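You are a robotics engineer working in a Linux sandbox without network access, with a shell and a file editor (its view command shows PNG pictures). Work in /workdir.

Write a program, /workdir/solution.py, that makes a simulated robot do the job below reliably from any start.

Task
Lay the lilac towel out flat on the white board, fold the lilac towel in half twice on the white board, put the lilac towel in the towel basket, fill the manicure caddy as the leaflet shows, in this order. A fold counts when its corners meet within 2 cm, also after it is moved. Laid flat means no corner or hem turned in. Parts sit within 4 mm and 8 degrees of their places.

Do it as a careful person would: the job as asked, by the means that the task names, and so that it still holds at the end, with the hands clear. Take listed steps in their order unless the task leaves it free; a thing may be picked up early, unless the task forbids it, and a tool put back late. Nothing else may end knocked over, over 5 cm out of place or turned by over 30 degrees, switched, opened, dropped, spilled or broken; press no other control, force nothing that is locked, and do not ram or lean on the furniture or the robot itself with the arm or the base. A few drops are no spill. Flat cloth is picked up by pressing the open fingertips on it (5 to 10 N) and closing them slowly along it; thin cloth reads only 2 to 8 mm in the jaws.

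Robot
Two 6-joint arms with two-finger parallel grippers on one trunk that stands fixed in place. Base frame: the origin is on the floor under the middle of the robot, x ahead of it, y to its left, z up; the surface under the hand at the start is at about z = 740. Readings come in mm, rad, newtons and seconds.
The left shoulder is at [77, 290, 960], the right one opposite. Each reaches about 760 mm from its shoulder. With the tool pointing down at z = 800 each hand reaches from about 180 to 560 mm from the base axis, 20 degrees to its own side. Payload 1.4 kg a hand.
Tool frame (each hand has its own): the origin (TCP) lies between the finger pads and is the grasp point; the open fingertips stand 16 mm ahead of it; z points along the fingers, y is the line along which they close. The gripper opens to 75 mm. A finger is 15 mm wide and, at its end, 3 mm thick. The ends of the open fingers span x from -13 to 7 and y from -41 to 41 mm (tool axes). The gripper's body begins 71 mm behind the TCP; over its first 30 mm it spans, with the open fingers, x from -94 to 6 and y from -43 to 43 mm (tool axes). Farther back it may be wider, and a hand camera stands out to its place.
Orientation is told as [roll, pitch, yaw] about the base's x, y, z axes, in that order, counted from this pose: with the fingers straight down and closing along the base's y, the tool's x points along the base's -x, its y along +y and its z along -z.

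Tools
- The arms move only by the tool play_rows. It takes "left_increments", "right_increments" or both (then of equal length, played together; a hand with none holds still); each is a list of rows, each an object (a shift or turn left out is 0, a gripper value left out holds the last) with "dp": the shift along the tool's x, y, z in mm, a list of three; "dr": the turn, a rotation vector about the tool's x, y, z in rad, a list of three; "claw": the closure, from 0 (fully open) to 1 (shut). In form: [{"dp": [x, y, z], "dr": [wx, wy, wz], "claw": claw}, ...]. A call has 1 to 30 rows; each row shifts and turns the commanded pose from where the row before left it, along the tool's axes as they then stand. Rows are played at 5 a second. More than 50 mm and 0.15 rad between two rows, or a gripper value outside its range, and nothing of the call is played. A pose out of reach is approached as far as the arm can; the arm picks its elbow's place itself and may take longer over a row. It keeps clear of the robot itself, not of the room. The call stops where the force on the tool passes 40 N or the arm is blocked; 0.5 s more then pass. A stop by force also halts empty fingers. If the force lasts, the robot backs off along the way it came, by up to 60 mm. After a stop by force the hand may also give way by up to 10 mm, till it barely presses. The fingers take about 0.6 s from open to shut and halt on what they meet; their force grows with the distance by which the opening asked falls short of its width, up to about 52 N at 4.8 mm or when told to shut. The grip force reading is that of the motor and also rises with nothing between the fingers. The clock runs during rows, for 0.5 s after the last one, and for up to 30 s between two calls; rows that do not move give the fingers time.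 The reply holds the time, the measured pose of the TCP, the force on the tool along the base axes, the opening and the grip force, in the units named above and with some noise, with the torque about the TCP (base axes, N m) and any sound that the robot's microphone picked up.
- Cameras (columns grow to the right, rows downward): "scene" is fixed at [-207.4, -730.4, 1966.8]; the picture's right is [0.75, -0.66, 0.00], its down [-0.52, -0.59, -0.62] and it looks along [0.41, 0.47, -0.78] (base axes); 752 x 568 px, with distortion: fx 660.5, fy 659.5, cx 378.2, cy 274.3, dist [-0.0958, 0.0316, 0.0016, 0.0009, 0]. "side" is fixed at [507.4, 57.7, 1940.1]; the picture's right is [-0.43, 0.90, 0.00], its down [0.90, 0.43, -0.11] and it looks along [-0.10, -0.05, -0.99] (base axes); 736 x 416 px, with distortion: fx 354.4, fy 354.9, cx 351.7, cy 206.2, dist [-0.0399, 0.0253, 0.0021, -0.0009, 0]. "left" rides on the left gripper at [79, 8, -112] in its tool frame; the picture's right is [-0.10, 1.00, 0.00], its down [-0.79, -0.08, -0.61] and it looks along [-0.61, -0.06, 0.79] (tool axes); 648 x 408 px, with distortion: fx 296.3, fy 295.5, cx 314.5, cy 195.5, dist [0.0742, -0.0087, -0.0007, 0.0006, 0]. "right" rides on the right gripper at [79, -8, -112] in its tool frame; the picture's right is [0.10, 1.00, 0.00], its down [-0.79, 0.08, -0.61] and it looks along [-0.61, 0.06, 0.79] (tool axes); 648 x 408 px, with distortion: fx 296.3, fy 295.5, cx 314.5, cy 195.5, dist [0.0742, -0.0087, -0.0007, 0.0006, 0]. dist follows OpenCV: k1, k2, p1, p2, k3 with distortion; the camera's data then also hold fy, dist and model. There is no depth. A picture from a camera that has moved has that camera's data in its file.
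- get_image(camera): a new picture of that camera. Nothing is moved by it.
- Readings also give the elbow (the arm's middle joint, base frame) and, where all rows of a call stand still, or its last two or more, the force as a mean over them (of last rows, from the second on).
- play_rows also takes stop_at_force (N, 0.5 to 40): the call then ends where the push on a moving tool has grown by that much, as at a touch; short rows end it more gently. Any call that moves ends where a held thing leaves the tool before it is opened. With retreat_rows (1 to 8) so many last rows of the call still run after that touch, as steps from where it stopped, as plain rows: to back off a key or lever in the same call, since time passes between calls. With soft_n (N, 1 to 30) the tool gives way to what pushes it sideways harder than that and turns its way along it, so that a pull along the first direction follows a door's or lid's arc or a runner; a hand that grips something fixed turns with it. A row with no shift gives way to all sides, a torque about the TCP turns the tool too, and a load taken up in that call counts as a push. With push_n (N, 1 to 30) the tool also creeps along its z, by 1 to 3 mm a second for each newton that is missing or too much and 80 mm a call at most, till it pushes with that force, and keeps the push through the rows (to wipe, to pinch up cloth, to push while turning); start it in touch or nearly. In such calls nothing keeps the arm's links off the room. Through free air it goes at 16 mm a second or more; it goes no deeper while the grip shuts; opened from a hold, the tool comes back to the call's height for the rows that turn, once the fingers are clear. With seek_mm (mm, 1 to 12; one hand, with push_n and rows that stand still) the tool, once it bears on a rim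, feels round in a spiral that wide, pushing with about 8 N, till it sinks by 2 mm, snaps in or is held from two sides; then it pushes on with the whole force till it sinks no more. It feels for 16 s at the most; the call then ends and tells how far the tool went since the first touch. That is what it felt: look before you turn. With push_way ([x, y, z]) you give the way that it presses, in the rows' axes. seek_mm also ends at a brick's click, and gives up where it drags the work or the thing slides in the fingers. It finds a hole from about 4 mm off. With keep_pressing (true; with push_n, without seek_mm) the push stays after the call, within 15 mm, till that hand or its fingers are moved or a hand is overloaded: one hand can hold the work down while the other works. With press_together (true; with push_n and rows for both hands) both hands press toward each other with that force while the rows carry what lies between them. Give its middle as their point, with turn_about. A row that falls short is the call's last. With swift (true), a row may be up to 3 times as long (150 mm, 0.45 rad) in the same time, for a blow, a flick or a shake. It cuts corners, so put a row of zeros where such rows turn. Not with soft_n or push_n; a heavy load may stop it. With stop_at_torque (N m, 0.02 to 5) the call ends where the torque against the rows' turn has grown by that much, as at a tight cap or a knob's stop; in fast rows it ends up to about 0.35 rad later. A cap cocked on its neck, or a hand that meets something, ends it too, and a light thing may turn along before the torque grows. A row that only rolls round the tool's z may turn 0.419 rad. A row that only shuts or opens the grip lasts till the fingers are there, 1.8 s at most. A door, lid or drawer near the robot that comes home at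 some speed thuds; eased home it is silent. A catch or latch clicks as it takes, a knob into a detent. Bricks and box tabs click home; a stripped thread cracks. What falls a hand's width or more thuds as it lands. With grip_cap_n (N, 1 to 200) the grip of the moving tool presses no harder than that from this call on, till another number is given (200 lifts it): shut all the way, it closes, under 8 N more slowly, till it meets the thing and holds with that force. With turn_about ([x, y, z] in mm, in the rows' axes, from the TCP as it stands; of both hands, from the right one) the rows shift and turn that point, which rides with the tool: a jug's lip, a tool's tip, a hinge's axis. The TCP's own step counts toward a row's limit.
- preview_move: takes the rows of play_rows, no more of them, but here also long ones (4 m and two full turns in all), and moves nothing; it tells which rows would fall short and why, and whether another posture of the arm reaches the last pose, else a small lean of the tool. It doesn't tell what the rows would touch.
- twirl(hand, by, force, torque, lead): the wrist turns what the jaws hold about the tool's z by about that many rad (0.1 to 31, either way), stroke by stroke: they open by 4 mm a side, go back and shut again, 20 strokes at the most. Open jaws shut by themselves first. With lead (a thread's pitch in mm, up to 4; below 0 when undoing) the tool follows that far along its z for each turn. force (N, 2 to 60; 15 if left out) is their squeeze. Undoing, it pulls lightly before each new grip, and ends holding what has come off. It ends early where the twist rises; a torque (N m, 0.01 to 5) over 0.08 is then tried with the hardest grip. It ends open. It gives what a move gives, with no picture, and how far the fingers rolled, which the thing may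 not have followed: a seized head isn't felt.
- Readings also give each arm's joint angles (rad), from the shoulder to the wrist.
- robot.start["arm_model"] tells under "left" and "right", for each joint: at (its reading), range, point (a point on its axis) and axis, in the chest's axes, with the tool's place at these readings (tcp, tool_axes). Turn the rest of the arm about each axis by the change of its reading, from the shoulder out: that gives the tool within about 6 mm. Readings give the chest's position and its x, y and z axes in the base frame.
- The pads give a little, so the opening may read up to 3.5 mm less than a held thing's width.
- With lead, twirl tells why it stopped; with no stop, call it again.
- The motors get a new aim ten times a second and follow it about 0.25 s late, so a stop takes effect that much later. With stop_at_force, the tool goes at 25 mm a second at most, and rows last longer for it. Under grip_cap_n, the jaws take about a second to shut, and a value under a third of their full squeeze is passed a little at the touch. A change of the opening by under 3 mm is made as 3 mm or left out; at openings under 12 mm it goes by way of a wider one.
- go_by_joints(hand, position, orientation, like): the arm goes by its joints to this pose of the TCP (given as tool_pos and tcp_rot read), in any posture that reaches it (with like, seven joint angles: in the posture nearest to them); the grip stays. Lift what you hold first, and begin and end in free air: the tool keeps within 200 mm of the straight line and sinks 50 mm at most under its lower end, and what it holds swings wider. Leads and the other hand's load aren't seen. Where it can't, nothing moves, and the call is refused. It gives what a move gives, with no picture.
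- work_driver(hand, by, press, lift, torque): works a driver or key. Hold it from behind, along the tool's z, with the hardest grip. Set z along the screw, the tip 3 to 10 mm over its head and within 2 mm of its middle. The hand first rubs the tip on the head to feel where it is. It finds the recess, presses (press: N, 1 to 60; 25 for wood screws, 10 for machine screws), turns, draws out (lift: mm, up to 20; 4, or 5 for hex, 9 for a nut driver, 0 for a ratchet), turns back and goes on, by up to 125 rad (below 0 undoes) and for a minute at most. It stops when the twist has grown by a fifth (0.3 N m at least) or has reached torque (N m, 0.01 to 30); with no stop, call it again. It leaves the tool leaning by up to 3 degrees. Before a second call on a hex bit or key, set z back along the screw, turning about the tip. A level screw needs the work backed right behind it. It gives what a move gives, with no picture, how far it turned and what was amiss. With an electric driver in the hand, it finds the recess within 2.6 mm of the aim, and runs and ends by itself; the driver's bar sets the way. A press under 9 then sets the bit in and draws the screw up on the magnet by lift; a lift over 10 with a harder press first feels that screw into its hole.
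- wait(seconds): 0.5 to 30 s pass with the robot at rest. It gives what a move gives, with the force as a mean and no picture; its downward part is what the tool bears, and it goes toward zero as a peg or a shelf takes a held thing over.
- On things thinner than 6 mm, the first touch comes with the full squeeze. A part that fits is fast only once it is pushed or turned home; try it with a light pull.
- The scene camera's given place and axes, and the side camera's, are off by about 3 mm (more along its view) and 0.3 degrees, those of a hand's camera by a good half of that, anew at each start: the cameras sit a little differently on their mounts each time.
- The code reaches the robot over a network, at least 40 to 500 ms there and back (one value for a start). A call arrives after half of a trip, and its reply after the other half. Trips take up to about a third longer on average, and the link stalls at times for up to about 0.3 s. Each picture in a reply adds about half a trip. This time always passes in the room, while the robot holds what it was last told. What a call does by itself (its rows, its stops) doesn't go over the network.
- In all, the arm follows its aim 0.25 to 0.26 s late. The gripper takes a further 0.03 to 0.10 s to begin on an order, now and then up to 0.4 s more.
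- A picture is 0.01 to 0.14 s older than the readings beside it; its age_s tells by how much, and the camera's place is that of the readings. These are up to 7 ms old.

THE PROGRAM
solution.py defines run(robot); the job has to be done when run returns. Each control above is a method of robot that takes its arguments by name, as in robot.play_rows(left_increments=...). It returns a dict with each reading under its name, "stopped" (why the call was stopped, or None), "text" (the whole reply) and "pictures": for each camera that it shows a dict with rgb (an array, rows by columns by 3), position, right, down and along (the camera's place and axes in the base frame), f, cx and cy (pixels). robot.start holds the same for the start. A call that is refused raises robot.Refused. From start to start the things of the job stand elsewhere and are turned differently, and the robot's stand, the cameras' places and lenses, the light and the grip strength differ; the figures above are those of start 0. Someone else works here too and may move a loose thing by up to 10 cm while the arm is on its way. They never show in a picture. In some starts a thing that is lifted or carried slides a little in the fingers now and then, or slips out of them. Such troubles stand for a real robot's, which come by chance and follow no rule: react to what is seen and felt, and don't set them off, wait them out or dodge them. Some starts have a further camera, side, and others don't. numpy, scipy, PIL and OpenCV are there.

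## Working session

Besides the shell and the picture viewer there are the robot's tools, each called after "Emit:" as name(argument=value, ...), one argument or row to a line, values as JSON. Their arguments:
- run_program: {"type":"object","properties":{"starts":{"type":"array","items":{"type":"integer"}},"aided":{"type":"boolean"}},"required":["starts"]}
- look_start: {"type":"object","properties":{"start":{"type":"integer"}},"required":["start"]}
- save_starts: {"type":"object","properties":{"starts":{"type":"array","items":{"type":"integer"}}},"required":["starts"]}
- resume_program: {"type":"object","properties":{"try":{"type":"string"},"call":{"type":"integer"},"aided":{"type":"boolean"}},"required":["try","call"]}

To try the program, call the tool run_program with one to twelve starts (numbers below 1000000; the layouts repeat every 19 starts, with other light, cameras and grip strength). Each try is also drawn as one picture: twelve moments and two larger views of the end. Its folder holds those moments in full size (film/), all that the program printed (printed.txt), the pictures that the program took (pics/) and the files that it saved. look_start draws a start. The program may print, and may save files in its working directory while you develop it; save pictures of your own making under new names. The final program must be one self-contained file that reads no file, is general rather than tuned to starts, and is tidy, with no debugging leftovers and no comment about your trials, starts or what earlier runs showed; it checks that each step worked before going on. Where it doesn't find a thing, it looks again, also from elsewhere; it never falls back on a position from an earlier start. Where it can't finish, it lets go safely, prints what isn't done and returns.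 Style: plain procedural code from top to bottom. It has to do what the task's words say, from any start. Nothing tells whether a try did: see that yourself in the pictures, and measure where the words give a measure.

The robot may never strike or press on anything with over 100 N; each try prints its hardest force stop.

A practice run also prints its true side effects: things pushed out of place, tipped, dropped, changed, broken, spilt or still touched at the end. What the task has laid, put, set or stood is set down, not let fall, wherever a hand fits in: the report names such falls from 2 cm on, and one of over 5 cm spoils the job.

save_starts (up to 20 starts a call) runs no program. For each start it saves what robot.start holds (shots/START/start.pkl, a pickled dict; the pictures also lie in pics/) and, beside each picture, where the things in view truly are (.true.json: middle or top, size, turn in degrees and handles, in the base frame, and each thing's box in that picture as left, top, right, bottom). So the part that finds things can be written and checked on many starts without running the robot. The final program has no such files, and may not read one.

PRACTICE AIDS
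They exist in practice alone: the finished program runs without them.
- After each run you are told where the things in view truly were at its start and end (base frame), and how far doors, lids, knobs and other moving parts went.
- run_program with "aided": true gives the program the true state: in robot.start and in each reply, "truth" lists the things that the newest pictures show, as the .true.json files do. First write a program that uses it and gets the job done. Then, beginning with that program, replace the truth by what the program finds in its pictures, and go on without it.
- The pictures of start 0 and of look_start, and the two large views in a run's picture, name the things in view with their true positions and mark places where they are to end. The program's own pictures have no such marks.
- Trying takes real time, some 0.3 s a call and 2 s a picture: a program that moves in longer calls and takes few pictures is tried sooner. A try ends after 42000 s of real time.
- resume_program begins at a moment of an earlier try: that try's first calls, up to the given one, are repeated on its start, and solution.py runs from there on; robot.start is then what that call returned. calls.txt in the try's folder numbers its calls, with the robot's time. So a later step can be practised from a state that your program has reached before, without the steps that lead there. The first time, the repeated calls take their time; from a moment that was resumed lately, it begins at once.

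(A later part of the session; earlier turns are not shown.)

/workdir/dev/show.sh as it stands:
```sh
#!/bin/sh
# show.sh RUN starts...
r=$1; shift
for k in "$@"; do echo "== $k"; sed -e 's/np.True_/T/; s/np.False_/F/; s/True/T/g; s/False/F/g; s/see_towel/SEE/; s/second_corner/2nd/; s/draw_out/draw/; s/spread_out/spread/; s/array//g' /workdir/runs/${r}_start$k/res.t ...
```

Emit:
run_program(
  starts=[95,96,97,98,99,100,101,103,104,105,110,112],
  aided=true,
)

```text
start 95: the program ran to its end; ended at 770 s after 330 calls; force stops 0; side effects: none; picture: runs/016_start95/film.png
truly, at the start (base frame, mm): lilac towel middle [522.0, -68.0, 763.0], its own corners [[450.0, 14.0, 748.0], [434.0, -114.0, 748.0], [596.0, -112.0, 748.0], [537.0, 18.0, 748.0]], 31% lying open; white board top [480.0, -67.0, 744.0], turned -91.0 degrees; towel basket top [441.0, -447.0, 745.0], turned -94.0 degrees; manicure caddy middle [568.0, 299.0, 753.0], turned -86.0 degrees; base coat bottle middle [343.0, 277.0, 780.0], turned -90.0 degrees; red lacquer bottle middle [323.0, 384.0, 780.0], turned 168.0 degrees; plum lacquer bottle middle [291.0, 256.0, 776.0], turned -20.0 degrees; top coat bottle middle [390.0, 434.0, 776.0], turned 117.0 degrees; remover bottle middle [414.0, 230.0, 789.0], turned -90.0 degrees; cuticle oil bottle middle [397.0, 367.0, 785.0], turned 113.0 degrees; hand cream pot middle [414.0, 305.0, 771.0], turned -90.0 degrees; white board middle [480.0, -67.0, 742.0], turned -91.0 degrees; bottle tray middle [380.0, 305.0, 744.0], turned -90.0 degrees; towel basket middle [441.0, -447.0, 762.0], turned -94.0 degrees
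truly, at the end (base frame, mm): lilac towel middle [446.0, -64.0, 752.0], its own corners [[518.0, 104.0, 765.0], [504.0, -242.0, 760.0], [511.0, -245.0, 748.0], [515.0, 117.0, 754.0]], 53% lying open; white board top [482.0, -67.0, 744.0], turned -91.0 degrees; towel basket top [441.0, -447.0, 745.0], turned -94.0 degrees; manicure caddy middle [558.0, 300.0, 753.0], turned -83.0 degrees; base coat bottle middle [523.0, 366.0, 784.0], turned -89.0 degrees; red lacquer bottle middle [529.0, 320.0, 784.0], turned 129.0 degrees; plum lacquer bottle middle [534.0, 275.0, 784.0], turned -19.0 degrees; top coat bottle middle [540.0, 229.0, 784.0], turned 87.0 degrees; remover bottle middle [578.0, 361.0, 793.0], turned -48.0 degrees; cuticle oil bottle middle [583.0, 303.0, 789.0], turned 85.0 degrees; hand cream pot middle [591.0, 244.0, 775.0], turned -152.0 degrees; bottle tray middle [380.0, 305.0, 744.0], turned -90.0 degrees; towel basket middle [441.0, -447.0, 762.0], turned -94.0 degrees; white board middle [482.0, -67.0, 742.0], turned -91.0 degrees

start 96: the program ran to its end; ended at 723 s after 286 calls; force stops 0; side effects: none; picture: runs/016_start96/film.png
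truly, at the start (base frame, mm): lilac towel middle [448.0, -27.0, 763.0], its own corners [[374.0, 53.0, 748.0], [361.0, -75.0, 748.0], [522.0, -69.0, 748.0], [461.0, 60.0, 748.0]], 31% lying open; white board top [405.0, -27.0, 744.0], turned -90.0 degrees; towel basket top [371.0, -391.0, 745.0], turned -92.0 degrees; manicure caddy middle [530.0, 380.0, 753.0], turned -172.0 degrees; base coat bottle middle [293.0, 326.0, 780.0], turned -90.0 degrees; red lacquer bottle middle [293.0, 440.0, 780.0], turned -90.0 degrees; plum lacquer bottle middle [293.0, 269.0, 780.0], turned -90.0 degrees; top coat bottle middle [241.0, 402.0, 776.0], turned 34.0 degrees; remover bottle middle [364.0, 280.0, 789.0], turned -90.0 degrees; cuticle oil bottle middle [342.0, 447.0, 785.0], turned 130.0 degrees; hand cream pot middle [364.0, 355.0, 771.0], turned -90.0 degrees; white board middle [405.0, -27.0, 742.0], turned -90.0 degrees; bottle tray middle [330.0, 355.0, 744.0], turned -90.0 degrees; towel basket middle [371.0, -391.0, 762.0], turned -92.0 degrees
truly, at the end (base frame, mm): lilac towel middle [439.0, -65.0, 756.0], its own corners [[500.0, -143.0, 770.0], [504.0, -153.0, 748.0], [503.0, -156.0, 754.0], [499.0, -159.0, 761.0]], 28% lying open; white board top [405.0, -27.0, 744.0], turned -90.0 degrees; towel basket top [371.0, -391.0, 745.0], turned -92.0 degrees; manicure caddy middle [523.0, 379.0, 753.0], turned -173.0 degrees; base coat bottle middle [588.0, 412.0, 784.0], turned -90.0 degrees; red lacquer bottle middle [543.0, 406.0, 784.0], turned -121.0 degrees; plum lacquer bottle middle [497.0, 401.0, 784.0], turned -52.0 degrees; top coat bottle middle [451.0, 395.0, 784.0], turned 12.0 degrees; remover bottle middle [587.0, 362.0, 793.0], turned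 -51.0 degrees; cuticle oil bottle middle [526.0, 353.0, 789.0], turned 109.0 degrees; hand cream pot middle [467.0, 344.0, 775.0], turned -94.0 degrees; bottle tray middle [330.0, 355.0, 744.0], turned -90.0 degrees; towel basket middle [371.0, -391.0, 762.0], turned -92.0 degrees; white board middle [405.0, -27.0, 742.0], turned -90.0 degrees

start 97: the program ran to its end; ended at 730 s after 319 calls; force stops 0; side effects: none; picture: runs/016_start97/film.png
truly, at the start (base frame, mm): lilac towel middle [450.0, 54.0, 763.0], its own corners [[376.0, 133.0, 748.0], [364.0, 5.0, 748.0], [525.0, 12.0, 748.0], [462.0, 141.0, 748.0]], 31% lying open; white board top [408.0, 53.0, 744.0], turned -89.0 degrees; towel basket top [387.0, -353.0, 745.0], turned -86.0 degrees; manicure caddy middle [548.0, 429.0, 753.0], turned -100.0 degrees; base coat bottle middle [293.0, 376.0, 780.0], turned -90.0 degrees; red lacquer bottle middle [346.0, 413.0, 780.0], turned -111.0 degrees; plum lacquer bottle middle [293.0, 319.0, 780.0], turned -90.0 degrees; top coat bottle middle [293.0, 433.0, 780.0], turned -90.0 degrees; remover bottle middle [364.0, 330.0, 789.0], turned -90.0 degrees; cuticle oil bottle middle [237.0, 400.0, 781.0], turned 127.0 degrees; hand cream pot middle [363.0, 476.0, 771.0], turned 28.0 degrees; white board middle [408.0, 53.0, 742.0], turned -89.0 degrees; bottle tray middle [331.0, 405.0, 744.0], turned -90.0 degrees; towel basket middle [387.0, -353.0, 762.0], turned -86.0 degrees; manicure leaflet middle [755.0, 299.0, 873.0], turned -94.0 degrees
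truly, at the end (base frame, mm): lilac towel middle [400.0, 40.0, 748.0], its own corners [[517.0, 234.0, 755.0], [555.0, -114.0, 756.0], [286.0, -157.0, 748.0], [248.0, 206.0, 748.0]], 100% lying open; white board top [408.0, 53.0, 744.0], turned -89.0 degrees; towel basket top [387.0, -353.0, 745.0], turned -86.0 degrees; manicure caddy middle [539.0, 426.0, 753.0], turned -99.0 degrees; base coat bottle middle [524.0, 499.0, 784.0], turned -136.0 degrees; red lacquer bottle middle [516.0, 453.0, 784.0], turned -62.0 degrees; plum lacquer bottle middle [509.0, 407.0, 784.0], turned -71.0 degrees; top coat bottle middle [502.0, 361.0, 784.0], turned -146.0 degrees; remover bottle middle [575.0, 481.0, 793.0], turned -78.0 degrees; cuticle oil bottle middle [564.0, 421.0, 789.0], turned 64.0 degrees; hand cream pot middle [554.0, 362.0, 775.0], turned 50.0 degrees; towel basket middle [387.0, -353.0, 762.0], turned -86.0 degrees; bottle tray middle [331.0, 405.0, 744.0], turned -90.0 degrees; white board middle [408.0, 53.0, 742.0], turned -89.0 degrees

start 98: the program ran to its end; ended at 727 s after 304 calls; force stops 0; side effects: none; picture: runs/016_start98/film.png
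truly, at the start (base frame, mm): lilac towel middle [573.0, -79.0, 763.0], its own corners [[499.0, 2.0, 748.0], [486.0, -127.0, 748.0], [648.0, -121.0, 748.0], [586.0, 8.0, 748.0]], 31% lying open; white board top [531.0, -79.0, 744.0], turned -90.0 degrees; towel basket top [483.0, -445.0, 745.0], turned -94.0 degrees; manicure caddy middle [627.0, 321.0, 753.0], turned -83.0 degrees; base coat bottle middle [393.0, 276.0, 780.0], turned -90.0 degrees; red lacquer bottle middle [382.0, 378.0, 780.0], turned 76.0 degrees; plum lacquer bottle middle [393.0, 219.0, 780.0], turned -90.0 degrees; top coat bottle middle [341.0, 229.0, 776.0], turned -116.0 degrees; remover bottle middle [464.0, 230.0, 789.0], turned -90.0 degrees; cuticle oil bottle middle [464.0, 380.0, 785.0], turned -90.0 degrees; hand cream pot middle [455.0, 301.0, 771.0], turned -100.0 degrees; bottle tray middle [430.0, 305.0, 744.0], turned -90.0 degrees; white board middle [531.0, -79.0, 742.0], turned -90.0 degrees; towel basket middle [483.0, -445.0, 762.0], turned -94.0 degrees
truly, at the end (base frame, mm): lilac towel middle [486.0, -425.0, 760.0], its own corners [[387.0, -478.0, 759.0], [385.0, -474.0, 748.0], [405.0, -473.0, 748.0], [404.0, -484.0, 766.0]], 27% lying open; white board top [531.0, -79.0, 744.0], turned -90.0 degrees; towel basket top [483.0, -445.0, 745.0], turned -94.0 degrees; manicure caddy middle [613.0, 319.0, 753.0], turned -82.0 degrees; base coat bottle middle [578.0, 384.0, 784.0], turned -90.0 degrees; red lacquer bottle middle [584.0, 339.0, 784.0], turned 38.0 degrees; plum lacquer bottle middle [591.0, 293.0, 784.0], turned -94.0 degrees; top coat bottle middle [597.0, 248.0, 784.0], turned -108.0 degrees; remover bottle middle [632.0, 381.0, 793.0], turned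 -34.0 degrees; cuticle oil bottle middle [640.0, 323.0, 789.0], turned -89.0 degrees; hand cream pot middle [649.0, 263.0, 775.0], turned -53.0 degrees; bottle tray middle [430.0, 305.0, 744.0], turned -90.0 degrees; towel basket middle [483.0, -445.0, 762.0], turned -94.0 degrees; white board middle [531.0, -79.0, 742.0], turned -90.0 degrees

start 99: the program ran to its end; ended at 586 s after 251 calls; force stops 0; side effects: none; picture: runs/016_start99/film.png
truly, at the start (base frame, mm): lilac towel middle [429.0, 81.0, 763.0], its own corners [[354.0, 160.0, 748.0], [344.0, 32.0, 748.0], [505.0, 41.0, 748.0], [441.0, 168.0, 748.0]], 31% lying open; white board top [387.0, 80.0, 744.0], turned -89.0 degrees; towel basket top [334.0, -305.0, 745.0], turned -86.0 degrees; manicure caddy middle [436.0, 485.0, 753.0], turned 89.0 degrees; base coat bottle middle [243.0, 426.0, 780.0], turned -90.0 degrees; red lacquer bottle middle [229.0, 583.0, 776.0], turned -81.0 degrees; plum lacquer bottle middle [243.0, 369.0, 780.0], turned -90.0 degrees; top coat bottle middle [269.0, 516.0, 780.0], turned 107.0 degrees; remover bottle middle [314.0, 380.0, 789.0], turned -90.0 degrees; cuticle oil bottle middle [314.0, 530.0, 785.0], turned -90.0 degrees; hand cream pot middle [327.0, 445.0, 771.0], turned 149.0 degrees; bottle tray middle [280.0, 455.0, 744.0], turned -90.0 degrees; white board middle [387.0, 80.0, 742.0], turned -89.0 degrees; towel basket middle [334.0, -305.0, 762.0], turned -86.0 degrees
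truly, at the end (base frame, mm): lilac towel middle [422.0, 43.0, 761.0], its own corners [[483.0, -40.0, 760.0], [523.0, 20.0, 748.0], [481.0, -47.0, 748.0], [482.0, -45.0, 754.0]], 28% lying open; white board top [387.0, 80.0, 744.0], turned -89.0 degrees; towel basket top [334.0, -305.0, 745.0], turned -86.0 degrees; manicure caddy middle [433.0, 484.0, 753.0], turned 88.0 degrees; base coat bottle middle [457.0, 413.0, 784.0], turned -132.0 degrees; red lacquer bottle middle [458.0, 459.0, 784.0], turned -113.0 degrees; plum lacquer bottle middle [459.0, 505.0, 784.0], turned -102.0 degrees; top coat bottle middle [461.0, 552.0, 784.0], turned 104.0 degrees; remover bottle middle [405.0, 423.0, 793.0], turned -116.0 degrees; cuticle oil bottle middle [407.0, 484.0, 789.0], turned -104.0 degrees; hand cream pot middle [409.0, 544.0, 775.0], turned -176.0 degrees; towel basket middle [334.0, -305.0, 762.0], turned -86.0 degrees; bottle tray middle [280.0, 455.0, 744.0], turned -90.0 degrees; white board middle [387.0, 80.0, 742.0], turned -89.0 degrees

start 100: the program ran to its end; ended at 790 s after 311 calls; force stops 0; side effects: none; picture: runs/016_start100/film.png
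truly, at the start (base frame, mm): lilac towel middle [538.0, -16.0, 763.0], its own corners [[464.0, 64.0, 748.0], [452.0, -65.0, 748.0], [613.0, -57.0, 748.0], [550.0, 71.0, 748.0]], 31% lying open; white board top [496.0, -16.0, 744.0], turned -89.0 degrees; towel basket top [433.0, -405.0, 745.0], turned -92.0 degrees; manicure caddy middle [569.0, 372.0, 753.0], turned -78.0 degrees; base coat bottle middle [347.0, 372.0, 780.0], turned -98.0 degrees; red lacquer bottle middle [290.0, 369.0, 776.0], turned -26.0 degrees; plum lacquer bottle middle [293.0, 229.0, 776.0], turned -88.0 degrees; top coat bottle middle [335.0, 279.0, 780.0], turned 42.0 degrees; remover bottle middle [414.0, 280.0, 789.0], turned -90.0 degrees; cuticle oil bottle middle [423.0, 416.0, 785.0], turned 45.0 degrees; hand cream pot middle [414.0, 355.0, 771.0], turned -90.0 degrees; bottle tray middle [380.0, 355.0, 744.0], turned -90.0 degrees; white board middle [496.0, -16.0, 742.0], turned -89.0 degrees; towel basket middle [433.0, -405.0, 762.0], turned -92.0 degrees
truly, at the end (base frame, mm): lilac towel middle [472.0, -52.0, 756.0], its own corners [[543.0, -121.0, 771.0], [543.0, -130.0, 748.0], [546.0, -132.0, 754.0], [547.0, -138.0, 764.0]], 27% lying open; white board top [496.0, -16.0, 744.0], turned -89.0 degrees; towel basket top [433.0, -405.0, 745.0], turned -92.0 degrees; manicure caddy middle [561.0, 372.0, 753.0], turned -76.0 degrees; base coat bottle middle [519.0, 434.0, 784.0], turned -108.0 degrees; red lacquer bottle middle [529.0, 389.0, 784.0], turned -67.0 degrees; plum lacquer bottle middle [541.0, 344.0, 784.0], turned -71.0 degrees; top coat bottle middle [552.0, 299.0, 784.0], turned 47.0 degrees; remover bottle middle [573.0, 435.0, 793.0], turned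 -45.0 degrees; cuticle oil bottle middle [586.0, 379.0, 789.0], turned 20.0 degrees; hand cream pot middle [601.0, 320.0, 775.0], turned -148.0 degrees; bottle tray middle [380.0, 355.0, 744.0], turned -90.0 degrees; towel basket middle [433.0, -405.0, 762.0], turned -92.0 degrees

start 101: the program ran to its end; ended at 706 s after 309 calls; force stops 0; side effects: none; picture: runs/016_start101/film.png
truly, at the start (base frame, mm): lilac towel middle [410.0, -21.0, 763.0], its own corners [[335.0, 58.0, 748.0], [325.0, -70.0, 748.0], [486.0, -61.0, 748.0], [422.0, 66.0, 748.0]], 31% lying open; white board top [368.0, -21.0, 744.0], turned -89.0 degrees; towel basket top [343.0, -398.0, 745.0], turned -89.0 degrees; manicure caddy middle [499.0, 413.0, 753.0], turned -90.0 degrees; base coat bottle middle [243.0, 327.0, 780.0], turned -90.0 degrees; red lacquer bottle middle [243.0, 441.0, 780.0], turned -90.0 degrees; plum lacquer bottle middle [243.0, 270.0, 780.0], turned -90.0 degrees; top coat bottle middle [243.0, 384.0, 780.0], turned -90.0 degrees; remover bottle middle [314.0, 280.0, 789.0], turned -90.0 degrees; cuticle oil bottle middle [314.0, 430.0, 785.0], turned -90.0 degrees; hand cream pot middle [314.0, 355.0, 771.0], turned -90.0 degrees; white board middle [368.0, -21.0, 742.0], turned -89.0 degrees; bottle tray middle [280.0, 355.0, 744.0], turned -90.0 degrees; manicure leaflet middle [690.0, 248.0, 873.0], turned -88.0 degrees; towel basket middle [343.0, -398.0, 762.0], turned -89.0 degrees
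truly, at the end (base frame, mm): lilac towel middle [470.0, -86.0, 756.0], its own corners [[424.0, -45.0, 748.0], [567.0, -241.0, 749.0], [557.0, -236.0, 746.0], [360.0, -15.0, 748.0]], 43% lying open; white board top [368.0, -21.0, 744.0], turned -89.0 degrees; towel basket top [343.0, -398.0, 745.0], turned -89.0 degrees; manicure caddy middle [493.0, 411.0, 753.0], turned -89.0 degrees; base coat bottle middle [466.0, 479.0, 784.0], turned -157.0 degrees; red lacquer bottle middle [467.0, 433.0, 784.0], turned -69.0 degrees; plum lacquer bottle middle [468.0, 387.0, 784.0], turned -154.0 degrees; top coat bottle middle [468.0, 341.0, 784.0], turned -165.0 degrees; remover bottle middle [520.0, 470.0, 793.0], turned -54.0 degrees; cuticle oil bottle middle [519.0, 410.0, 789.0], turned -127.0 degrees; hand cream pot middle [520.0, 350.0, 775.0], turned -37.0 degrees; bottle tray middle [280.0, 355.0, 744.0], turned -90.0 degrees; towel basket middle [343.0, -398.0, 762.0], turned -89.0 degrees; white board middle [368.0, -21.0, 742.0], turned -89.0 degrees; manicure leaflet middle [690.0, 248.0, 873.0], turned -88.0 degrees

start 103: the program ran to its end; ended at 549 s after 256 calls; force stops 0; side effects: none; picture: runs/016_start103/film.png
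truly, at the start (base frame, mm): lilac towel middle [522.0, 90.0, 763.0], its own corners [[449.0, 170.0, 748.0], [436.0, 42.0, 748.0], [597.0, 48.0, 748.0], [536.0, 176.0, 748.0]], 31% lying open; white board top [480.0, 90.0, 744.0], turned -90.0 degrees; towel basket top [437.0, -302.0, 745.0], turned -92.0 degrees; manicure caddy middle [592.0, 502.0, 753.0], turned -106.0 degrees; base coat bottle middle [290.0, 343.0, 776.0], turned 102.0 degrees; red lacquer bottle middle [354.0, 532.0, 780.0], turned -163.0 degrees; plum lacquer bottle middle [332.0, 370.0, 780.0], turned -93.0 degrees; top coat bottle middle [343.0, 483.0, 780.0], turned -90.0 degrees; remover bottle middle [414.0, 380.0, 789.0], turned -90.0 degrees; cuticle oil bottle middle [414.0, 530.0, 785.0], turned -90.0 degrees; hand cream pot middle [414.0, 455.0, 771.0], turned -90.0 degrees; white board middle [480.0, 90.0, 742.0], turned -90.0 degrees; bottle tray middle [380.0, 455.0, 744.0], turned -90.0 degrees; towel basket middle [437.0, -302.0, 762.0], turned -92.0 degrees
truly, at the end (base frame, mm): lilac towel middle [444.0, 62.0, 757.0], its own corners [[518.0, 80.0, 748.0], [486.0, -59.0, 748.0], [492.0, -45.0, 758.0], [487.0, -39.0, 767.0]], 33% lying open; white board top [480.0, 90.0, 744.0], turned -90.0 degrees; towel basket top [437.0, -302.0, 745.0], turned -92.0 degrees; manicure caddy middle [576.0, 494.0, 753.0], turned -104.0 degrees; base coat bottle middle [568.0, 568.0, 784.0], turned 22.0 degrees; red lacquer bottle middle [557.0, 522.0, 784.0], turned -167.0 degrees; plum lacquer bottle middle [546.0, 478.0, 784.0], turned -55.0 degrees; top coat bottle middle [534.0, 434.0, 784.0], turned -153.0 degrees; remover bottle middle [616.0, 547.0, 793.0], turned -107.0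 degrees; cuticle oil bottle middle [602.0, 488.0, 789.0], turned -91.0 degrees; hand cream pot middle [588.0, 429.0, 775.0], turned -69.0 degrees; towel basket middle [437.0, -302.0, 762.0], turned -92.0 degrees; bottle tray middle [380.0, 455.0, 744.0], turned -90.0 degrees; white board middle [480.0, 90.0, 742.0], turned -90.0 degrees

start 104: the program ran to its end; ended at 852 s after 337 calls; force stops 0; side effects: none; picture: runs/016_start104/film.png
truly, at the start (base frame, mm): lilac towel middle [411.0, 32.0, 763.0], its own corners [[336.0, 110.0, 748.0], [326.0, -18.0, 748.0], [487.0, -8.0, 748.0], [422.0, 119.0, 748.0]], 31% lying open; white board top [369.0, 31.0, 744.0], turned -88.0 degrees; towel basket top [332.0, -347.0, 745.0], turned -86.0 degrees; manicure caddy middle [484.0, 443.0, 753.0], turned -84.0 degrees; base coat bottle middle [191.0, 385.0, 776.0], turned -140.0 degrees; red lacquer bottle middle [269.0, 534.0, 776.0], turned 61.0 degrees; plum lacquer bottle middle [243.0, 319.0, 780.0], turned -90.0 degrees; top coat bottle middle [261.0, 465.0, 780.0], turned -42.0 degrees; remover bottle middle [314.0, 330.0, 789.0], turned -90.0 degrees; cuticle oil bottle middle [314.0, 480.0, 785.0], turned -90.0 degrees; hand cream pot middle [314.0, 405.0, 771.0], turned -90.0 degrees; white board middle [369.0, 31.0, 742.0], turned -88.0 degrees; bottle tray middle [280.0, 405.0, 744.0], turned -90.0 degrees; towel basket middle [332.0, -347.0, 762.0], turned -86.0 degrees; manicure leaflet middle [715.0, 290.0, 873.0], turned -93.0 degrees
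truly, at the end (base frame, mm): lilac towel middle [423.0, -3.0, 756.0], its own corners [[477.0, -102.0, 751.0], [481.0, -92.0, 748.0], [515.0, -58.0, 748.0], [476.0, -101.0, 763.0]], 30% lying open; white board top [369.0, 31.0, 744.0], turned -88.0 degrees; towel basket top [332.0, -347.0, 745.0], turned -86.0 degrees; manicure caddy middle [479.0, 443.0, 753.0], turned -82.0 degrees; base coat bottle middle [444.0, 507.0, 784.0], turned 9.0 degrees; red lacquer bottle middle [451.0, 462.0, 784.0], turned 98.0 degrees; plum lacquer bottle middle [479.0, 395.0, 779.0], turned -164.0 degrees; top coat bottle middle [462.0, 371.0, 784.0], turned -102.0 degrees; remover bottle middle [498.0, 505.0, 793.0], turned -33.0 degrees; cuticle oil bottle middle [504.0, 447.0, 789.0], turned -129.0 degrees; hand cream pot middle [514.0, 388.0, 775.0], turned -161.0 degrees; towel basket middle [332.0, -347.0, 762.0], turned -86.0 degrees; bottle tray middle [280.0, 405.0, 744.0], turned -90.0 degrees; white board middle [369.0, 31.0, 742.0], turned -88.0 degrees

start 105: the program ran to its end; ended at 810 s after 299 calls; force stops 0; side effects: none; picture: runs/016_start105/film.png
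truly, at the start (base frame, mm): lilac towel middle [418.0, -63.0, 763.0], its own corners [[352.0, 23.0, 748.0], [328.0, -103.0, 748.0], [489.0, -111.0, 748.0], [439.0, 23.0, 748.0]], 32% lying open; white board top [376.0, -59.0, 744.0], turned -95.0 degrees; towel basket top [350.0, -435.0, 745.0], turned -90.0 degrees; manicure caddy middle [506.0, 326.0, 753.0], turned -100.0 degrees; base coat bottle middle [191.0, 377.0, 776.0], turned -135.0 degrees; red lacquer bottle middle [226.0, 290.0, 780.0], turned 101.0 degrees; plum lacquer bottle middle [243.0, 219.0, 780.0], turned -90.0 degrees; top coat bottle middle [250.0, 369.0, 780.0], turned -110.0 degrees; remover bottle middle [314.0, 230.0, 789.0], turned -90.0 degrees; cuticle oil bottle middle [305.0, 397.0, 785.0], turned -64.0 degrees; hand cream pot middle [314.0, 305.0, 771.0], turned -90.0 degrees; white board middle [376.0, -59.0, 742.0], turned -95.0 degrees; bottle tray middle [280.0, 305.0, 744.0], turned -90.0 degrees; towel basket middle [350.0, -435.0, 762.0], turned -90.0 degrees; manicure leaflet middle [738.0, 205.0, 873.0], turned -88.0 degrees
truly, at the end (base frame, mm): lilac towel middle [440.0, -68.0, 751.0], its own corners [[491.0, -255.0, 748.0], [518.0, 110.0, 750.0], [521.0, 97.0, 758.0], [493.0, -252.0, 764.0]], 52% lying open; white board top [375.0, -62.0, 744.0], turned -95.0 degrees; towel basket top [350.0, -435.0, 745.0], turned -90.0 degrees; manicure caddy middle [499.0, 326.0, 753.0], turned -100.0 degrees; base coat bottle middle [485.0, 398.0, 784.0], turned -4.0 degrees; red lacquer bottle middle [477.0, 354.0, 784.0], turned 128.0 degrees; plum lacquer bottle middle [469.0, 309.0, 784.0], turned -61.0 degrees; top coat bottle middle [462.0, 263.0, 784.0],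 turned 175.0 degrees; remover bottle middle [535.0, 380.0, 793.0], turned -55.0 degrees; cuticle oil bottle middle [525.0, 323.0, 789.0], turned -106.0 degrees; hand cream pot middle [514.0, 264.0, 775.0], turned -153.0 degrees; bottle tray middle [280.0, 305.0, 744.0], turned -90.0 degrees; towel basket middle [350.0, -435.0, 762.0], turned -90.0 degrees; white board middle [375.0, -62.0, 742.0], turned -95.0 degrees

start 110: the program ran to its end; ended at 574 s after 261 calls; force stops 0; side effects: none; picture: runs/016_start110/film.png
truly, at the start (base frame, mm): lilac towel middle [569.0, 2.0, 763.0], its own corners [[496.0, 82.0, 748.0], [483.0, -46.0, 748.0], [644.0, -41.0, 748.0], [583.0, 88.0, 748.0]], 31% lying open; white board top [527.0, 2.0, 744.0], turned -90.0 degrees; towel basket top [499.0, -406.0, 745.0], turned -89.0 degrees; manicure caddy middle [628.0, 373.0, 753.0], turned -80.0 degrees; base coat bottle middle [393.0, 326.0, 780.0], turned -90.0 degrees; red lacquer bottle middle [393.0, 440.0, 780.0], turned -90.0 degrees; plum lacquer bottle middle [393.0, 269.0, 780.0], turned -90.0 degrees; top coat bottle middle [388.0, 396.0, 780.0], turned -118.0 degrees; remover bottle middle [464.0, 280.0, 789.0], turned -90.0 degrees; cuticle oil bottle middle [482.0, 447.0, 785.0], turned 5.0 degrees; hand cream pot middle [464.0, 355.0, 771.0], turned -90.0 degrees; bottle tray middle [430.0, 355.0, 744.0], turned -90.0 degrees; white board middle [527.0, 2.0, 742.0], turned -90.0 degrees; towel basket middle [499.0, -406.0, 762.0], turned -89.0 degrees
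truly, at the end (base frame, mm): lilac towel middle [454.0, -27.0, 763.0], its own corners [[556.0, -42.0, 751.0], [379.0, -54.0, 750.0], [490.0, -126.0, 748.0], [492.0, -124.0, 753.0]], 28% lying open; white board top [527.0, 2.0, 744.0], turned -90.0 degrees; towel basket top [499.0, -406.0, 745.0], turned -89.0 degrees; manicure caddy middle [616.0, 370.0, 753.0], turned -80.0 degrees; base coat bottle middle [578.0, 434.0, 784.0], turned -93.0 degrees; red lacquer bottle middle [586.0, 389.0, 784.0], turned -148.0 degrees; plum lacquer bottle middle [594.0, 343.0, 784.0], turned -102.0 degrees; top coat bottle middle [602.0, 298.0, 784.0], turned -141.0 degrees; remover bottle middle [632.0, 432.0, 793.0], turned -36.0 degrees; cuticle oil bottle middle [643.0, 374.0, 789.0], turned -2.0 degrees; hand cream pot middle [653.0, 315.0, 775.0], turned -39.0 degrees; bottle tray middle [430.0, 355.0, 744.0], turned -90.0 degrees; towel basket middle [499.0, -406.0, 762.0], turned -89.0 degrees

start 112: the program ran to its end; ended at 809 s after 369 calls; force stops 0; side effects: none; picture: runs/016_start112/film.png
truly, at the start (base frame, mm): lilac towel middle [423.0, 78.0, 763.0], its own corners [[347.0, 156.0, 748.0], [338.0, 28.0, 748.0], [499.0, 39.0, 748.0], [433.0, 165.0, 748.0]], 31% lying open; white board top [381.0, 77.0, 744.0], turned -88.0 degrees; towel basket top [344.0, -292.0, 745.0], turned -91.0 degrees; manicure caddy middle [491.0, 519.0, 753.0], turned 77.0 degrees; base coat bottle middle [190.0, 430.0, 776.0], turned -9.0 degrees; red lacquer bottle middle [283.0, 524.0, 780.0], turned -107.0 degrees; plum lacquer bottle middle [243.0, 369.0, 780.0], turned -90.0 degrees; top coat bottle middle [246.0, 414.0, 780.0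], turned 105.0 degrees; remover bottle middle [314.0, 380.0, 789.0], turned -90.0 degrees; cuticle oil bottle middle [335.0, 526.0, 785.0], turned -24.0 degrees; hand cream pot middle [314.0, 455.0, 771.0], turned -90.0 degrees; white board middle [381.0, 77.0, 742.0], turned -88.0 degrees; bottle tray middle [280.0, 455.0, 744.0], turned -90.0 degrees; towel basket middle [344.0, -292.0, 762.0], turned -91.0 degrees; manicure leaflet middle [738.0, 398.0, 873.0], turned -81.0 degrees
truly, at the end (base frame, mm): lilac towel middle [457.0, -11.0, 757.0], its own corners [[523.0, -92.0, 749.0], [523.0, -89.0, 766.0], [517.0, -106.0, 763.0], [523.0, -97.0, 757.0]], 28% lying open; white board top [381.0, 77.0, 744.0], turned -88.0 degrees; towel basket top [344.0, -292.0, 745.0], turned -91.0 degrees; manicure caddy middle [485.0, 517.0, 753.0], turned 77.0 degrees; base coat bottle middle [190.0, 430.0, 776.0], turned -9.0 degrees; red lacquer bottle middle [283.0, 524.0, 780.0], turned -107.0 degrees; plum lacquer bottle middle [243.0, 369.0, 780.0], turned -90.0 degrees; top coat bottle middle [246.0, 414.0, 780.0], turned 105.0 degrees; remover bottle middle [447.0, 464.0, 793.0], turned -117.0 degrees; cuticle oil bottle middle [460.0, 523.0, 789.0], turned -34.0 degrees; hand cream pot middle [473.0, 582.0, 775.0], turned -53.0 degrees; towel basket middle [344.0, -292.0, 762.0], turned -91.0 degrees; bottle tray middle [280.0, 455.0, 744.0], turned -90.0 degrees; white board middle [381.0, 77.0, 742.0], turned -88.0 degrees
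```

```bash
cd /workdir; grep -h "TRIAL\|rect \|stopped\|in_basket\|put_away\|TOWEL" runs/016_start{95,96,97,98,99,100,101,103,104,105,110,112}/res.txt | sed 's/, /,/g' | cut -c1-210; for k in 95 96 97 98 99 100 101 103 104 105 110 112; do echo "$k $(grep -c TRIAL runs/016_start$k/res.txt) $(grep 'fill_caddy' runs/016_start$k/res.txt | cut -c1-40) surveys $(grep -c survey_kit runs/016_start$k/res.txt) seatF $(grep -c 'seat_bottle.*(False' runs/016_start$k/res.txt) takeF $(grep -c 'take_bottle.*(False' runs/016_start$k/res.txt)"; done
```

```text
cloth stopped Late()
   !! call 190 take_bottle remover stopped in row 6 (left hand): the held thing left the tool; the commanded pose is now the measured one []
   !! call 207 take_bottle remover stopped in row 6 (left hand): the held thing left the tool; the commanded pose is now the measured one []
cloth stopped Late()
cloth stopped Late()
  rect True {}
TRIAL 2 #116 spread 15 (3d 23) -> spread 15 (3d 21) was [[1,-1],[-1,-4],[0,-6],[0,10]] d [[-3,3],[-2,-2],[1,0],[3,-1]] z [3,9,14,24] [3,8,14,23]
  rect True {'off': 1.0}
TRIAL 0 #130 spread 15 (3d 21) -> spread 16 (3d 26) was [[-2,2],[-3,-6],[1,-6],[3,8]] d [[5,5],[-2,-1],[-4,1],[0,-4]] z [3,8,14,23] [3,3,12,26]
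  rect False {'off': 1.1}
TRIAL 1 #145 spread 16 (3d 26) -> spread 15 (3d 20) was [[-4,-7],[4,7],[-3,-5],[4,4]] d [[3,0],[-2,-3],[0,-1],[-2,4]] z [3,3,12,26] [7,3,13,21]
  put_away #159-174 t=402+41 (True,'pairs [4,4,11,11] spread 21 (3d 28)',[[-144,-399,14],[-146,-395,3],[-126,-394,3],[-127,-405,21]])
  in_basket #174-176 t=442+3 (np.True_,(array([142.3,195.3]),array([99.9,96.4])),'pairs [4,4,11,11] spread 21 (3d 28)',[759,748,748,766])
tend_towel #0-176 t=0+446 TOWEL DONE
  rect True {}
TRIAL 0 #98 spread 13 (3d 18) -> spread 10 (3d 18) was [[1,2],[1,-3],[1,-7],[-3,7]] d [[3,1],[-3,-1],[-2,1],[2,-2]] z [3,8,15,21] [3,7,15,21]
  rect False {'size': 1.2,'blunt': 1.0,'bent': 1.9,'turned': 1.0}
TRIAL 1 #113 spread 10 (3d 18) -> spread 79 (3d 79) was [[4,4],[-2,-3],[-2,-5],[0,5]] d [[28,44],[-10,-16],[-9,-12],[-9,-17]] z [3,7,15,21] [3,3,9,15]
cloth stopped GiveUp('spoilt')
cloth stopped Late()
cloth stopped Late()
  rect False {'area': 1.9,'size': 3.3,'skew': 1.4,'turned': 1.0}
TRIAL 1 #120 spread 13 (3d 23) -> spread 142 (3d 142) was [[-1,-4],[4,-2],[0,-2],[-3,8]] d [[-9,-39],[-8,-27],[-9,-22],[25,87]] z [3,12,19,23] [3,13,22,3]
cloth stopped GiveUp('spoilt')
  rect True {}
TRIAL 2 #139 spread 12 (3d 26) -> spread 15 (3d 20) was [[2,-4],[1,-2],[0,-3],[-2,8]] d [[-1,3],[1,10],[-2,-3],[2,-10]] z [3,9,15,26] [3,9,14,23]
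  rect True {}
TRIAL 0 #154 spread 15 (3d 20) -> spread 21 (3d 23) was [[0,-1],[2,9],[-2,-6],[0,-1]] d [[0,3],[5,2],[-1,-2],[-3,-3]] z [3,9,14,23] [3,8,8,23]
  rect False {'size': 1.5,'blunt': 1.4,'bent': 2.7,'turned': 1.1}
TRIAL 1 #168 spread 21 (3d 23) -> spread 58 (3d 59) was [[0,2],[-3,-8],[6,11],[-3,-4]] d [[29,28],[-7,-5],[-13,-14],[-9,-8]] z [3,8,8,23] [3,6,3,18]
cloth stopped GiveUp('spoilt')
bottles stopped Late()
cloth stopped Late()
  rect False {'turned': 0.9}
TRIAL 2 #117 spread 14 (3d 22) -> spread 177 (3d 177) was [[1,-4],[4,1],[-5,-5],[-1,9]] d [[-101,37],[6,-40],[18,-32],[77,36]] z [3,8,15,21] [5,3,8,6]
cloth stopped GiveUp('spoilt')
cloth stopped Late()
bottles stopped GiveUp('the base coat does not get into its socket')
95 0 fill_caddy #176-329 t=441+324 [([1.5, -1 surveys 3 seatF 0 takeF 2
96 0 fill_caddy #164-285 t=440+278 [([1.3, 1. surveys 1 seatF 0 takeF 0
97 0 fill_caddy #190-318 t=475+250 [([0.9, -0 surveys 1 seatF 0 takeF 0
98 3 fill_caddy #177-303 t=451+271 [([1.6, -1 surveys 1 seatF 0 takeF 0
99 2 fill_caddy #129-250 t=316+265 [([0.1, -1 surveys 1 seatF 0 takeF 0
100 0 fill_caddy #188-310 t=487+296 [([1.3, -1 surveys 1 seatF 0 takeF 0
101 0 fill_caddy #188-308 t=448+252 [([2.1, -1 surveys 1 seatF 0 takeF 0
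103 1 fill_caddy #135-255 t=294+251 [([0.3, 1. surveys 1 seatF 0 takeF 0
104 3  surveys 3 seatF 0 takeF 1
105 0 fill_caddy #168-298 t=471+332 [([-0.0, - surveys 1 seatF 0 takeF 0
110 1 fill_caddy #132-260 t=307+262 [([0.8, -1 surveys 1 seatF 0 takeF 0
112 0  surveys 8 seatF 0 takeF 7
```

```bash
cd /workdir; sh dev/show.sh 016 95 96 97 100 | grep -v "bottle\|socket\|survey\|fill_caddy"
```

```text
== 95
SEE #0-3 0 (open 0.31 area 0.35,[0.17@2:67])
pinch #3-10 6 (T,[r w2.7 c2[4,4,43] 0.17 d45])
2nd left #12-14 31 None
SEE #17-20 40 (open 0.4 area 0.44,[])
pinch #20-28 46 (T,[l w5.4 c0[44,8,8] 0.10 d45])
2nd right #30-32 73 None
SEE #35-38 83 (open 0.55 area 0.58,[0.76@2:2,0.14@1:92])
pinch #38-47 89 (T,[l w2.7 c2[7,-3,7] 0.76 d45])
2nd right #50-52 126 0.07@3:17
pinch #52-60 130 (T,[r w5.9 c3[-12,2,18] 0.07 d45])
spread #60-69 144 (span 332,[l w2.4 c2[11,-1,4],r w5.7 c3[-13,2,17]])
SEE #71-74 180 (open 0.95 area 0.96,[0.75@0:1,0.72@3:12,0.77@2:5,0.55@1:35])
shape_of #74-74 188 (None,{area: 1.2,size: 1.8,bent: 1.3,turned: 0.9,off: 0.9},[[-133,-160,3],[-60,182,3],[173,181,4],[140,-159,15]])
pinch #74-83 188 (T,[l w2.4 c0[7,-2,17] 0.75 d45])
2nd right #86-88 225 0.14@3:3
pinch #88-96 228 (T,[r w7.0 c3[-1,3,22] 0.14 d45])
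spread #96-104 243 (span 244,[l w2.2 c0[11,-2,12],r w6.8 c3[0,2,20]])
SEE #106-109 286 (open 0.84 area 0.86,[0.86@2:2,0.53@3:8,0.55@1:10])
pinch #109-118 294 (T,[l w4.1 c0[-42,24,19] 1.00 d39,r w5.4 c2[86,-14,13] 1.00 d39])
turn_round #118-119 311 (1.50,[[-134,132,31],[-180,-50,12],[58,-183,3],[126,148,11]])
SEE #121-124 322 (open 0.74 area 0.75,[0.68@1:2,0.78@2:3,0.52@3:9])
pinch #124-132 328 (T,[r w3.5 c2[5,-1,12] 0.78 d45])
2nd left #134-136 354 0.10@3:4
pinch #136-144 357 (T,[l w3.8 c3[2,0,-2] 0.10 d45])
spread #144-151 372 (span 327,[l w3.5 c3[1,-5,-3],r w3.5 c2[5,1,11]])
SEE #153-156 397 (open 1.0 area 1.01,[0.74@1:3,0.65@2:5,0.99@3:8,0.90@0:2])
shape_of #156-156 404 (0,{},[[-161,190,5],[-162,-173,13],[105,-178,4],[111,180,9]])
pinch #156-165 404 (T,[l w5.7 c0[26,-4,14] 1.00 d39,r w2.7 c1[-4,-3,-5] 1.00 d39])
fold_forward #156-175 404 (T,pairs [8,8,13,13] spread 362 (3d 362),[[33,172,20],[25,-175,15],[32,-177,3],[30,185,9]])
cloth stopped Late()
== 96
SEE #0-3 0 (open 0.31 area 0.34,[0.27@2:66])
pinch #3-10 6 (T,[r w2.7 c2[-3,-3,46] 0.27 d45])
2nd left #12-14 33 None
SEE #17-20 44 (open 0.42 area 0.41,[0.12@2:52,0.11@1:44])
pinch #20-29 51 (T,[l w5.4 c0[26,3,30] 0.45 d45])
2nd right #32-34 90 None
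SEE #37-43 107 (open 0.37 area 0.37,[0.12@2:57,0.11@1:14])
pinch #43-50 120 (T,[l w5.4 c1[13,-5,15] 0.11 d45])
2nd right #53-55 152 None
SEE #58-61 168 (open 0.42 area 0.41,[0.48@1:64,0.18@1:7])
pinch #61-70 174 (T,[l w6.2 c3[0,-3,-15] 0.45 d45])
2nd right #73-75 214 0.02@2:118
pinch #75-83 218 (T,[r w5.9 c2[42,-65,31] 0.02 d45])
spread #83-92 235 (span 346,[l w3.8 c3[-4,2,-19],r w5.9 c2[-18,-56,32]])
SEE #94-97 274 (open 0.84 area 0.85,[0.38@1:3,0.14@2:2,0.33@3:6,0.12@3:78,0.71@0:6])
pinch #97-106 281 (T,[l w5.4 c0[22,-4,13] 0.71 d39,r w5.1 c1[23,2,15] 0.38 d39])
spread #106-112 299 (span 342,[l w5.4 c0[17,-3,11],r w5.1 c1[20,2,13]])
SEE #114-117 328 (open 1.0 area 1.03,[0.78@2:0,0.74@1:10,0.91@0:6,0.74@3:1])
shape_of #117-117 336 (0,{},[[129,184,8],[123,-181,15],[-150,-172,3],[-148,192,3]])
pinch #117-126 336 (T,[l w4.9 c3[25,-3,14] 1.00 d39,r w5.1 c2[25,5,14] 1.00 d39])
fold_forward #117-138 336 (T,pairs [3,3,15,15] spread 370 (3d 370),[[102,185,4],[93,-182,10],[92,-185,16],[107,171,10]])
SEE #138-141 380 (open 0.53 area 0.53,[0.68@1:8,0.43@0:10,0.36@0:129])
shape_of #141-141 388 (1,{size: 0.9},[[102,185,4],[93,-182,10],[92,-185,16],[107,171,10]])
pinch #141-150 388 (T,[l w6.5 c0[-29,21,19] 1.00 d55])
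fold_across #141-163 388 (T,pairs [3,3,5,11] spread 16 (3d 24),[[95,-116,25],[99,-126,3],[98,-129,9],[94,-132,16]])
cloth stopped Late()
== 97
SEE #0-3 0 (open 0.31 area 0.35,[0.17@2:67])
pinch #3-10 6 (T,[r w2.6 c2[-4,0,44] 0.17 d45])
2nd left #12-14 30 None
SEE #17-20 38 (open 0.42 area 0.43,[0.15@2:57,0.36@0:0])
pinch #20-29 44 (T,[l w3.5 c0[4,2,15] 0.45 d45])
2nd right #31-33 71 0.07@1:73
pinch #33-40 74 (T,[r w4.2 c1[41,-7,35] 0.07 d45])
spread #40-47 88 (span 255,[l w3.5 c0[6,-4,13],r w4.2 c1[37,50,-1]])
SEE #49-52 112 (open 0.99 area 1.00,[0.77@2:5,0.96@1:2,0.49@0:2,0.67@3:0])
shape_of #52-52 119 (None,{size: 1.0,off: 1.3},[[235,88,2],[225,-260,-2],[-52,-263,-2],[-34,104,3]])
pinch #52-60 119 (T,[l w5.4 c3[5,2,16] 0.67 d45])
2nd right #62-64 144 0.38@2:18
pinch #64-71 148 (T,[r w3.2 c2[19,3,10] 0.38 d39])
spread #71-77 161 (span 330,[l w5.4 c3[5,-3,14],r w3.2 c2[19,-1,5]])
SEE #79-82 187 (open 0.84 area 0.87,[0.89@1:1,0.88@2:5])
pinch #82-90 193 (T,[l w2.9 c1[5,-5,13] 0.89 d45])
2nd right #93-95 227 0.17@0:66
pinch #95-102 231 (T,[r w8.6 c0[57,1,-11] 0.17 d45])
spread #102-109 244 (span 271,[l w2.9 c1[-5,-1,11],r w8.3 c0[41,-24,8]])
SEE #111-117 274 (open 0.66 area 0.65,[0.13@3:29,0.26@0:51])
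pinch #117-125 288 (T,[l w6.7 c2[28,-15,35] 0.00 d45])
2nd right #128-130 320 None
SEE #133-136 329 (open 0.29 area 0.36,[0.62@0:1])
pinch #136-144 334 (T,[l w2.6 c0[4,-4,12] 0.62 d45])
2nd right #148-150 369 0.45@2:5
pinch #150-157 373 (T,[r w6.4 c2[0,2,19] 0.45 d45])
spread #157-168 386 (span 430,[l w2.2 c0[-2,-1,9],r w5.8 c2[-3,0,17]])
2nd right #170-172 423 0.08@1:13
pinch #172-179 426 (T,[r w6.7 c1[-9,3,20] 0.08 d45])
spread #179-187 438 (span 328,[l w2.2 c0[0,1,8],r w6.4 c1[-12,2,19]])
cloth stopped Late()
== 100
SEE #0-3 0 (open 0.31 area 0.34,[0.19@2:66])
pinch #3-10 6 (T,[r w2.7 c2[11,2,42] 0.19 d45])
2nd left #12-14 34 None
SEE #17-20 45 (open 0.44 area 0.44,[0.11@2:31,0.20@0:76,0.48@0:2])
pinch #20-28 52 (T,[l w3.6 c0[2,0,17] 0.48 d45])
2nd right #30-32 82 0.10@1:98
pinch #32-39 86 (T,[r w6.0 c1[33,-41,31] 0.10 d45])
spread #39-45 103 (span 221,[l w3.6 c0[4,-4,17],r w3.9 c1[-49,46,1]])
SEE #47-50 130 (open 0.75 area 0.76,[0.68@2:1,0.36@3:4])
pinch #50-58 140 (T,[l w3.9 c3[6,0,10] 0.36 d45])
2nd right #60-62 171 0.45@1:19
pinch #62-69 174 (T,[r w5.7 c1[-4,1,-13] 0.45 d45])
spread #69-79 189 (span 446,[l w3.6 c3[5,-3,7],r w5.4 c1[2,1,-13]])
2nd right #81-83 222 0.79@2:19
pinch #83-91 226 (T,[r w5.7 c2[20,5,10] 0.79 d39])
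spread #91-97 244 (span 324,[l w3.6 c3[5,-5,8],r w5.7 c2[21,5,8]])
SEE #99-102 268 (open 0.91 area 0.95,[0.50@1:2,0.79@2:6,0.23@0:4])
shape_of #102-102 276 (None,{area: 1.5,skew: 1.4,blunt: 1.5,bent: 2.2},[[-101,184,3],[-160,-173,3],[117,-182,8],[109,163,25]])
pinch #102-111 276 (T,[l w6.3 c3[12,2,1] 0.55 d45,r w2.7 c2[-2,-1,3] 0.79 d45])
spread #111-117 295 (span 300,[l w3.9 c3[9,-2,0],r w2.7 c2[-4,2,2]])
SEE #119-122 321 (open 0.98 area 0.99,[0.12@1:18,0.70@2:5,0.15@3:14,0.33@0:6])
shape_of #122-122 328 (None,{size: 1.9,bent: 1.6,off: 0.9},[[-160,191,3],[-116,-159,3],[106,-169,5],[110,181,3]])
pinch #122-131 328 (T,[l w3.9 c0[15,-1,17] 0.40 d39,r w6.6 c1[13,2,16] 0.12 d45])
spread #131-137 347 (span 343,[l w3.9 c0[10,-2,17],r w4.2 c1[10,3,15]])
SEE #139-142 376 (open 1.0 area 1.01,[0.59@2:3,0.82@1:9,0.91@0:4,0.42@3:5])
shape_of #142-142 384 (0,{off: 1.0},[[123,172,7],[151,-187,11],[-121,-217,3],[-141,145,10]])
pinch #142-151 384 (T,[l w6.0 c3[12,-5,6] 1.00 d39,r w6.0 c2[18,5,12] 1.00 d39])
fold_forward #142-163 384 (T,pairs [3,3,16,16] spread 365 (3d 366),[[16,167,4],[33,-197,8],[35,-199,15],[21,152,8]])
SEE #163-166 425 (open 0.53 area 0.53,[0.49@1:131,0.63@2:10,0.33@0:10,0.47@0:132])
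shape_of #166-166 432 (1,{off: 0.9},[[16,167,4],[33,-197,8],[35,-199,15],[21,152,8]])
pinch #166-174 432 (T,[l w11.4 c3[-41,4,-3] 1.00 d55])
fold_across #166-187 432 (T,pairs [4,4,6,9] spread 17 (3d 24),[[45,-106,26],[45,-115,3],[48,-117,9],[49,-123,19]])
cloth stopped Late()
```

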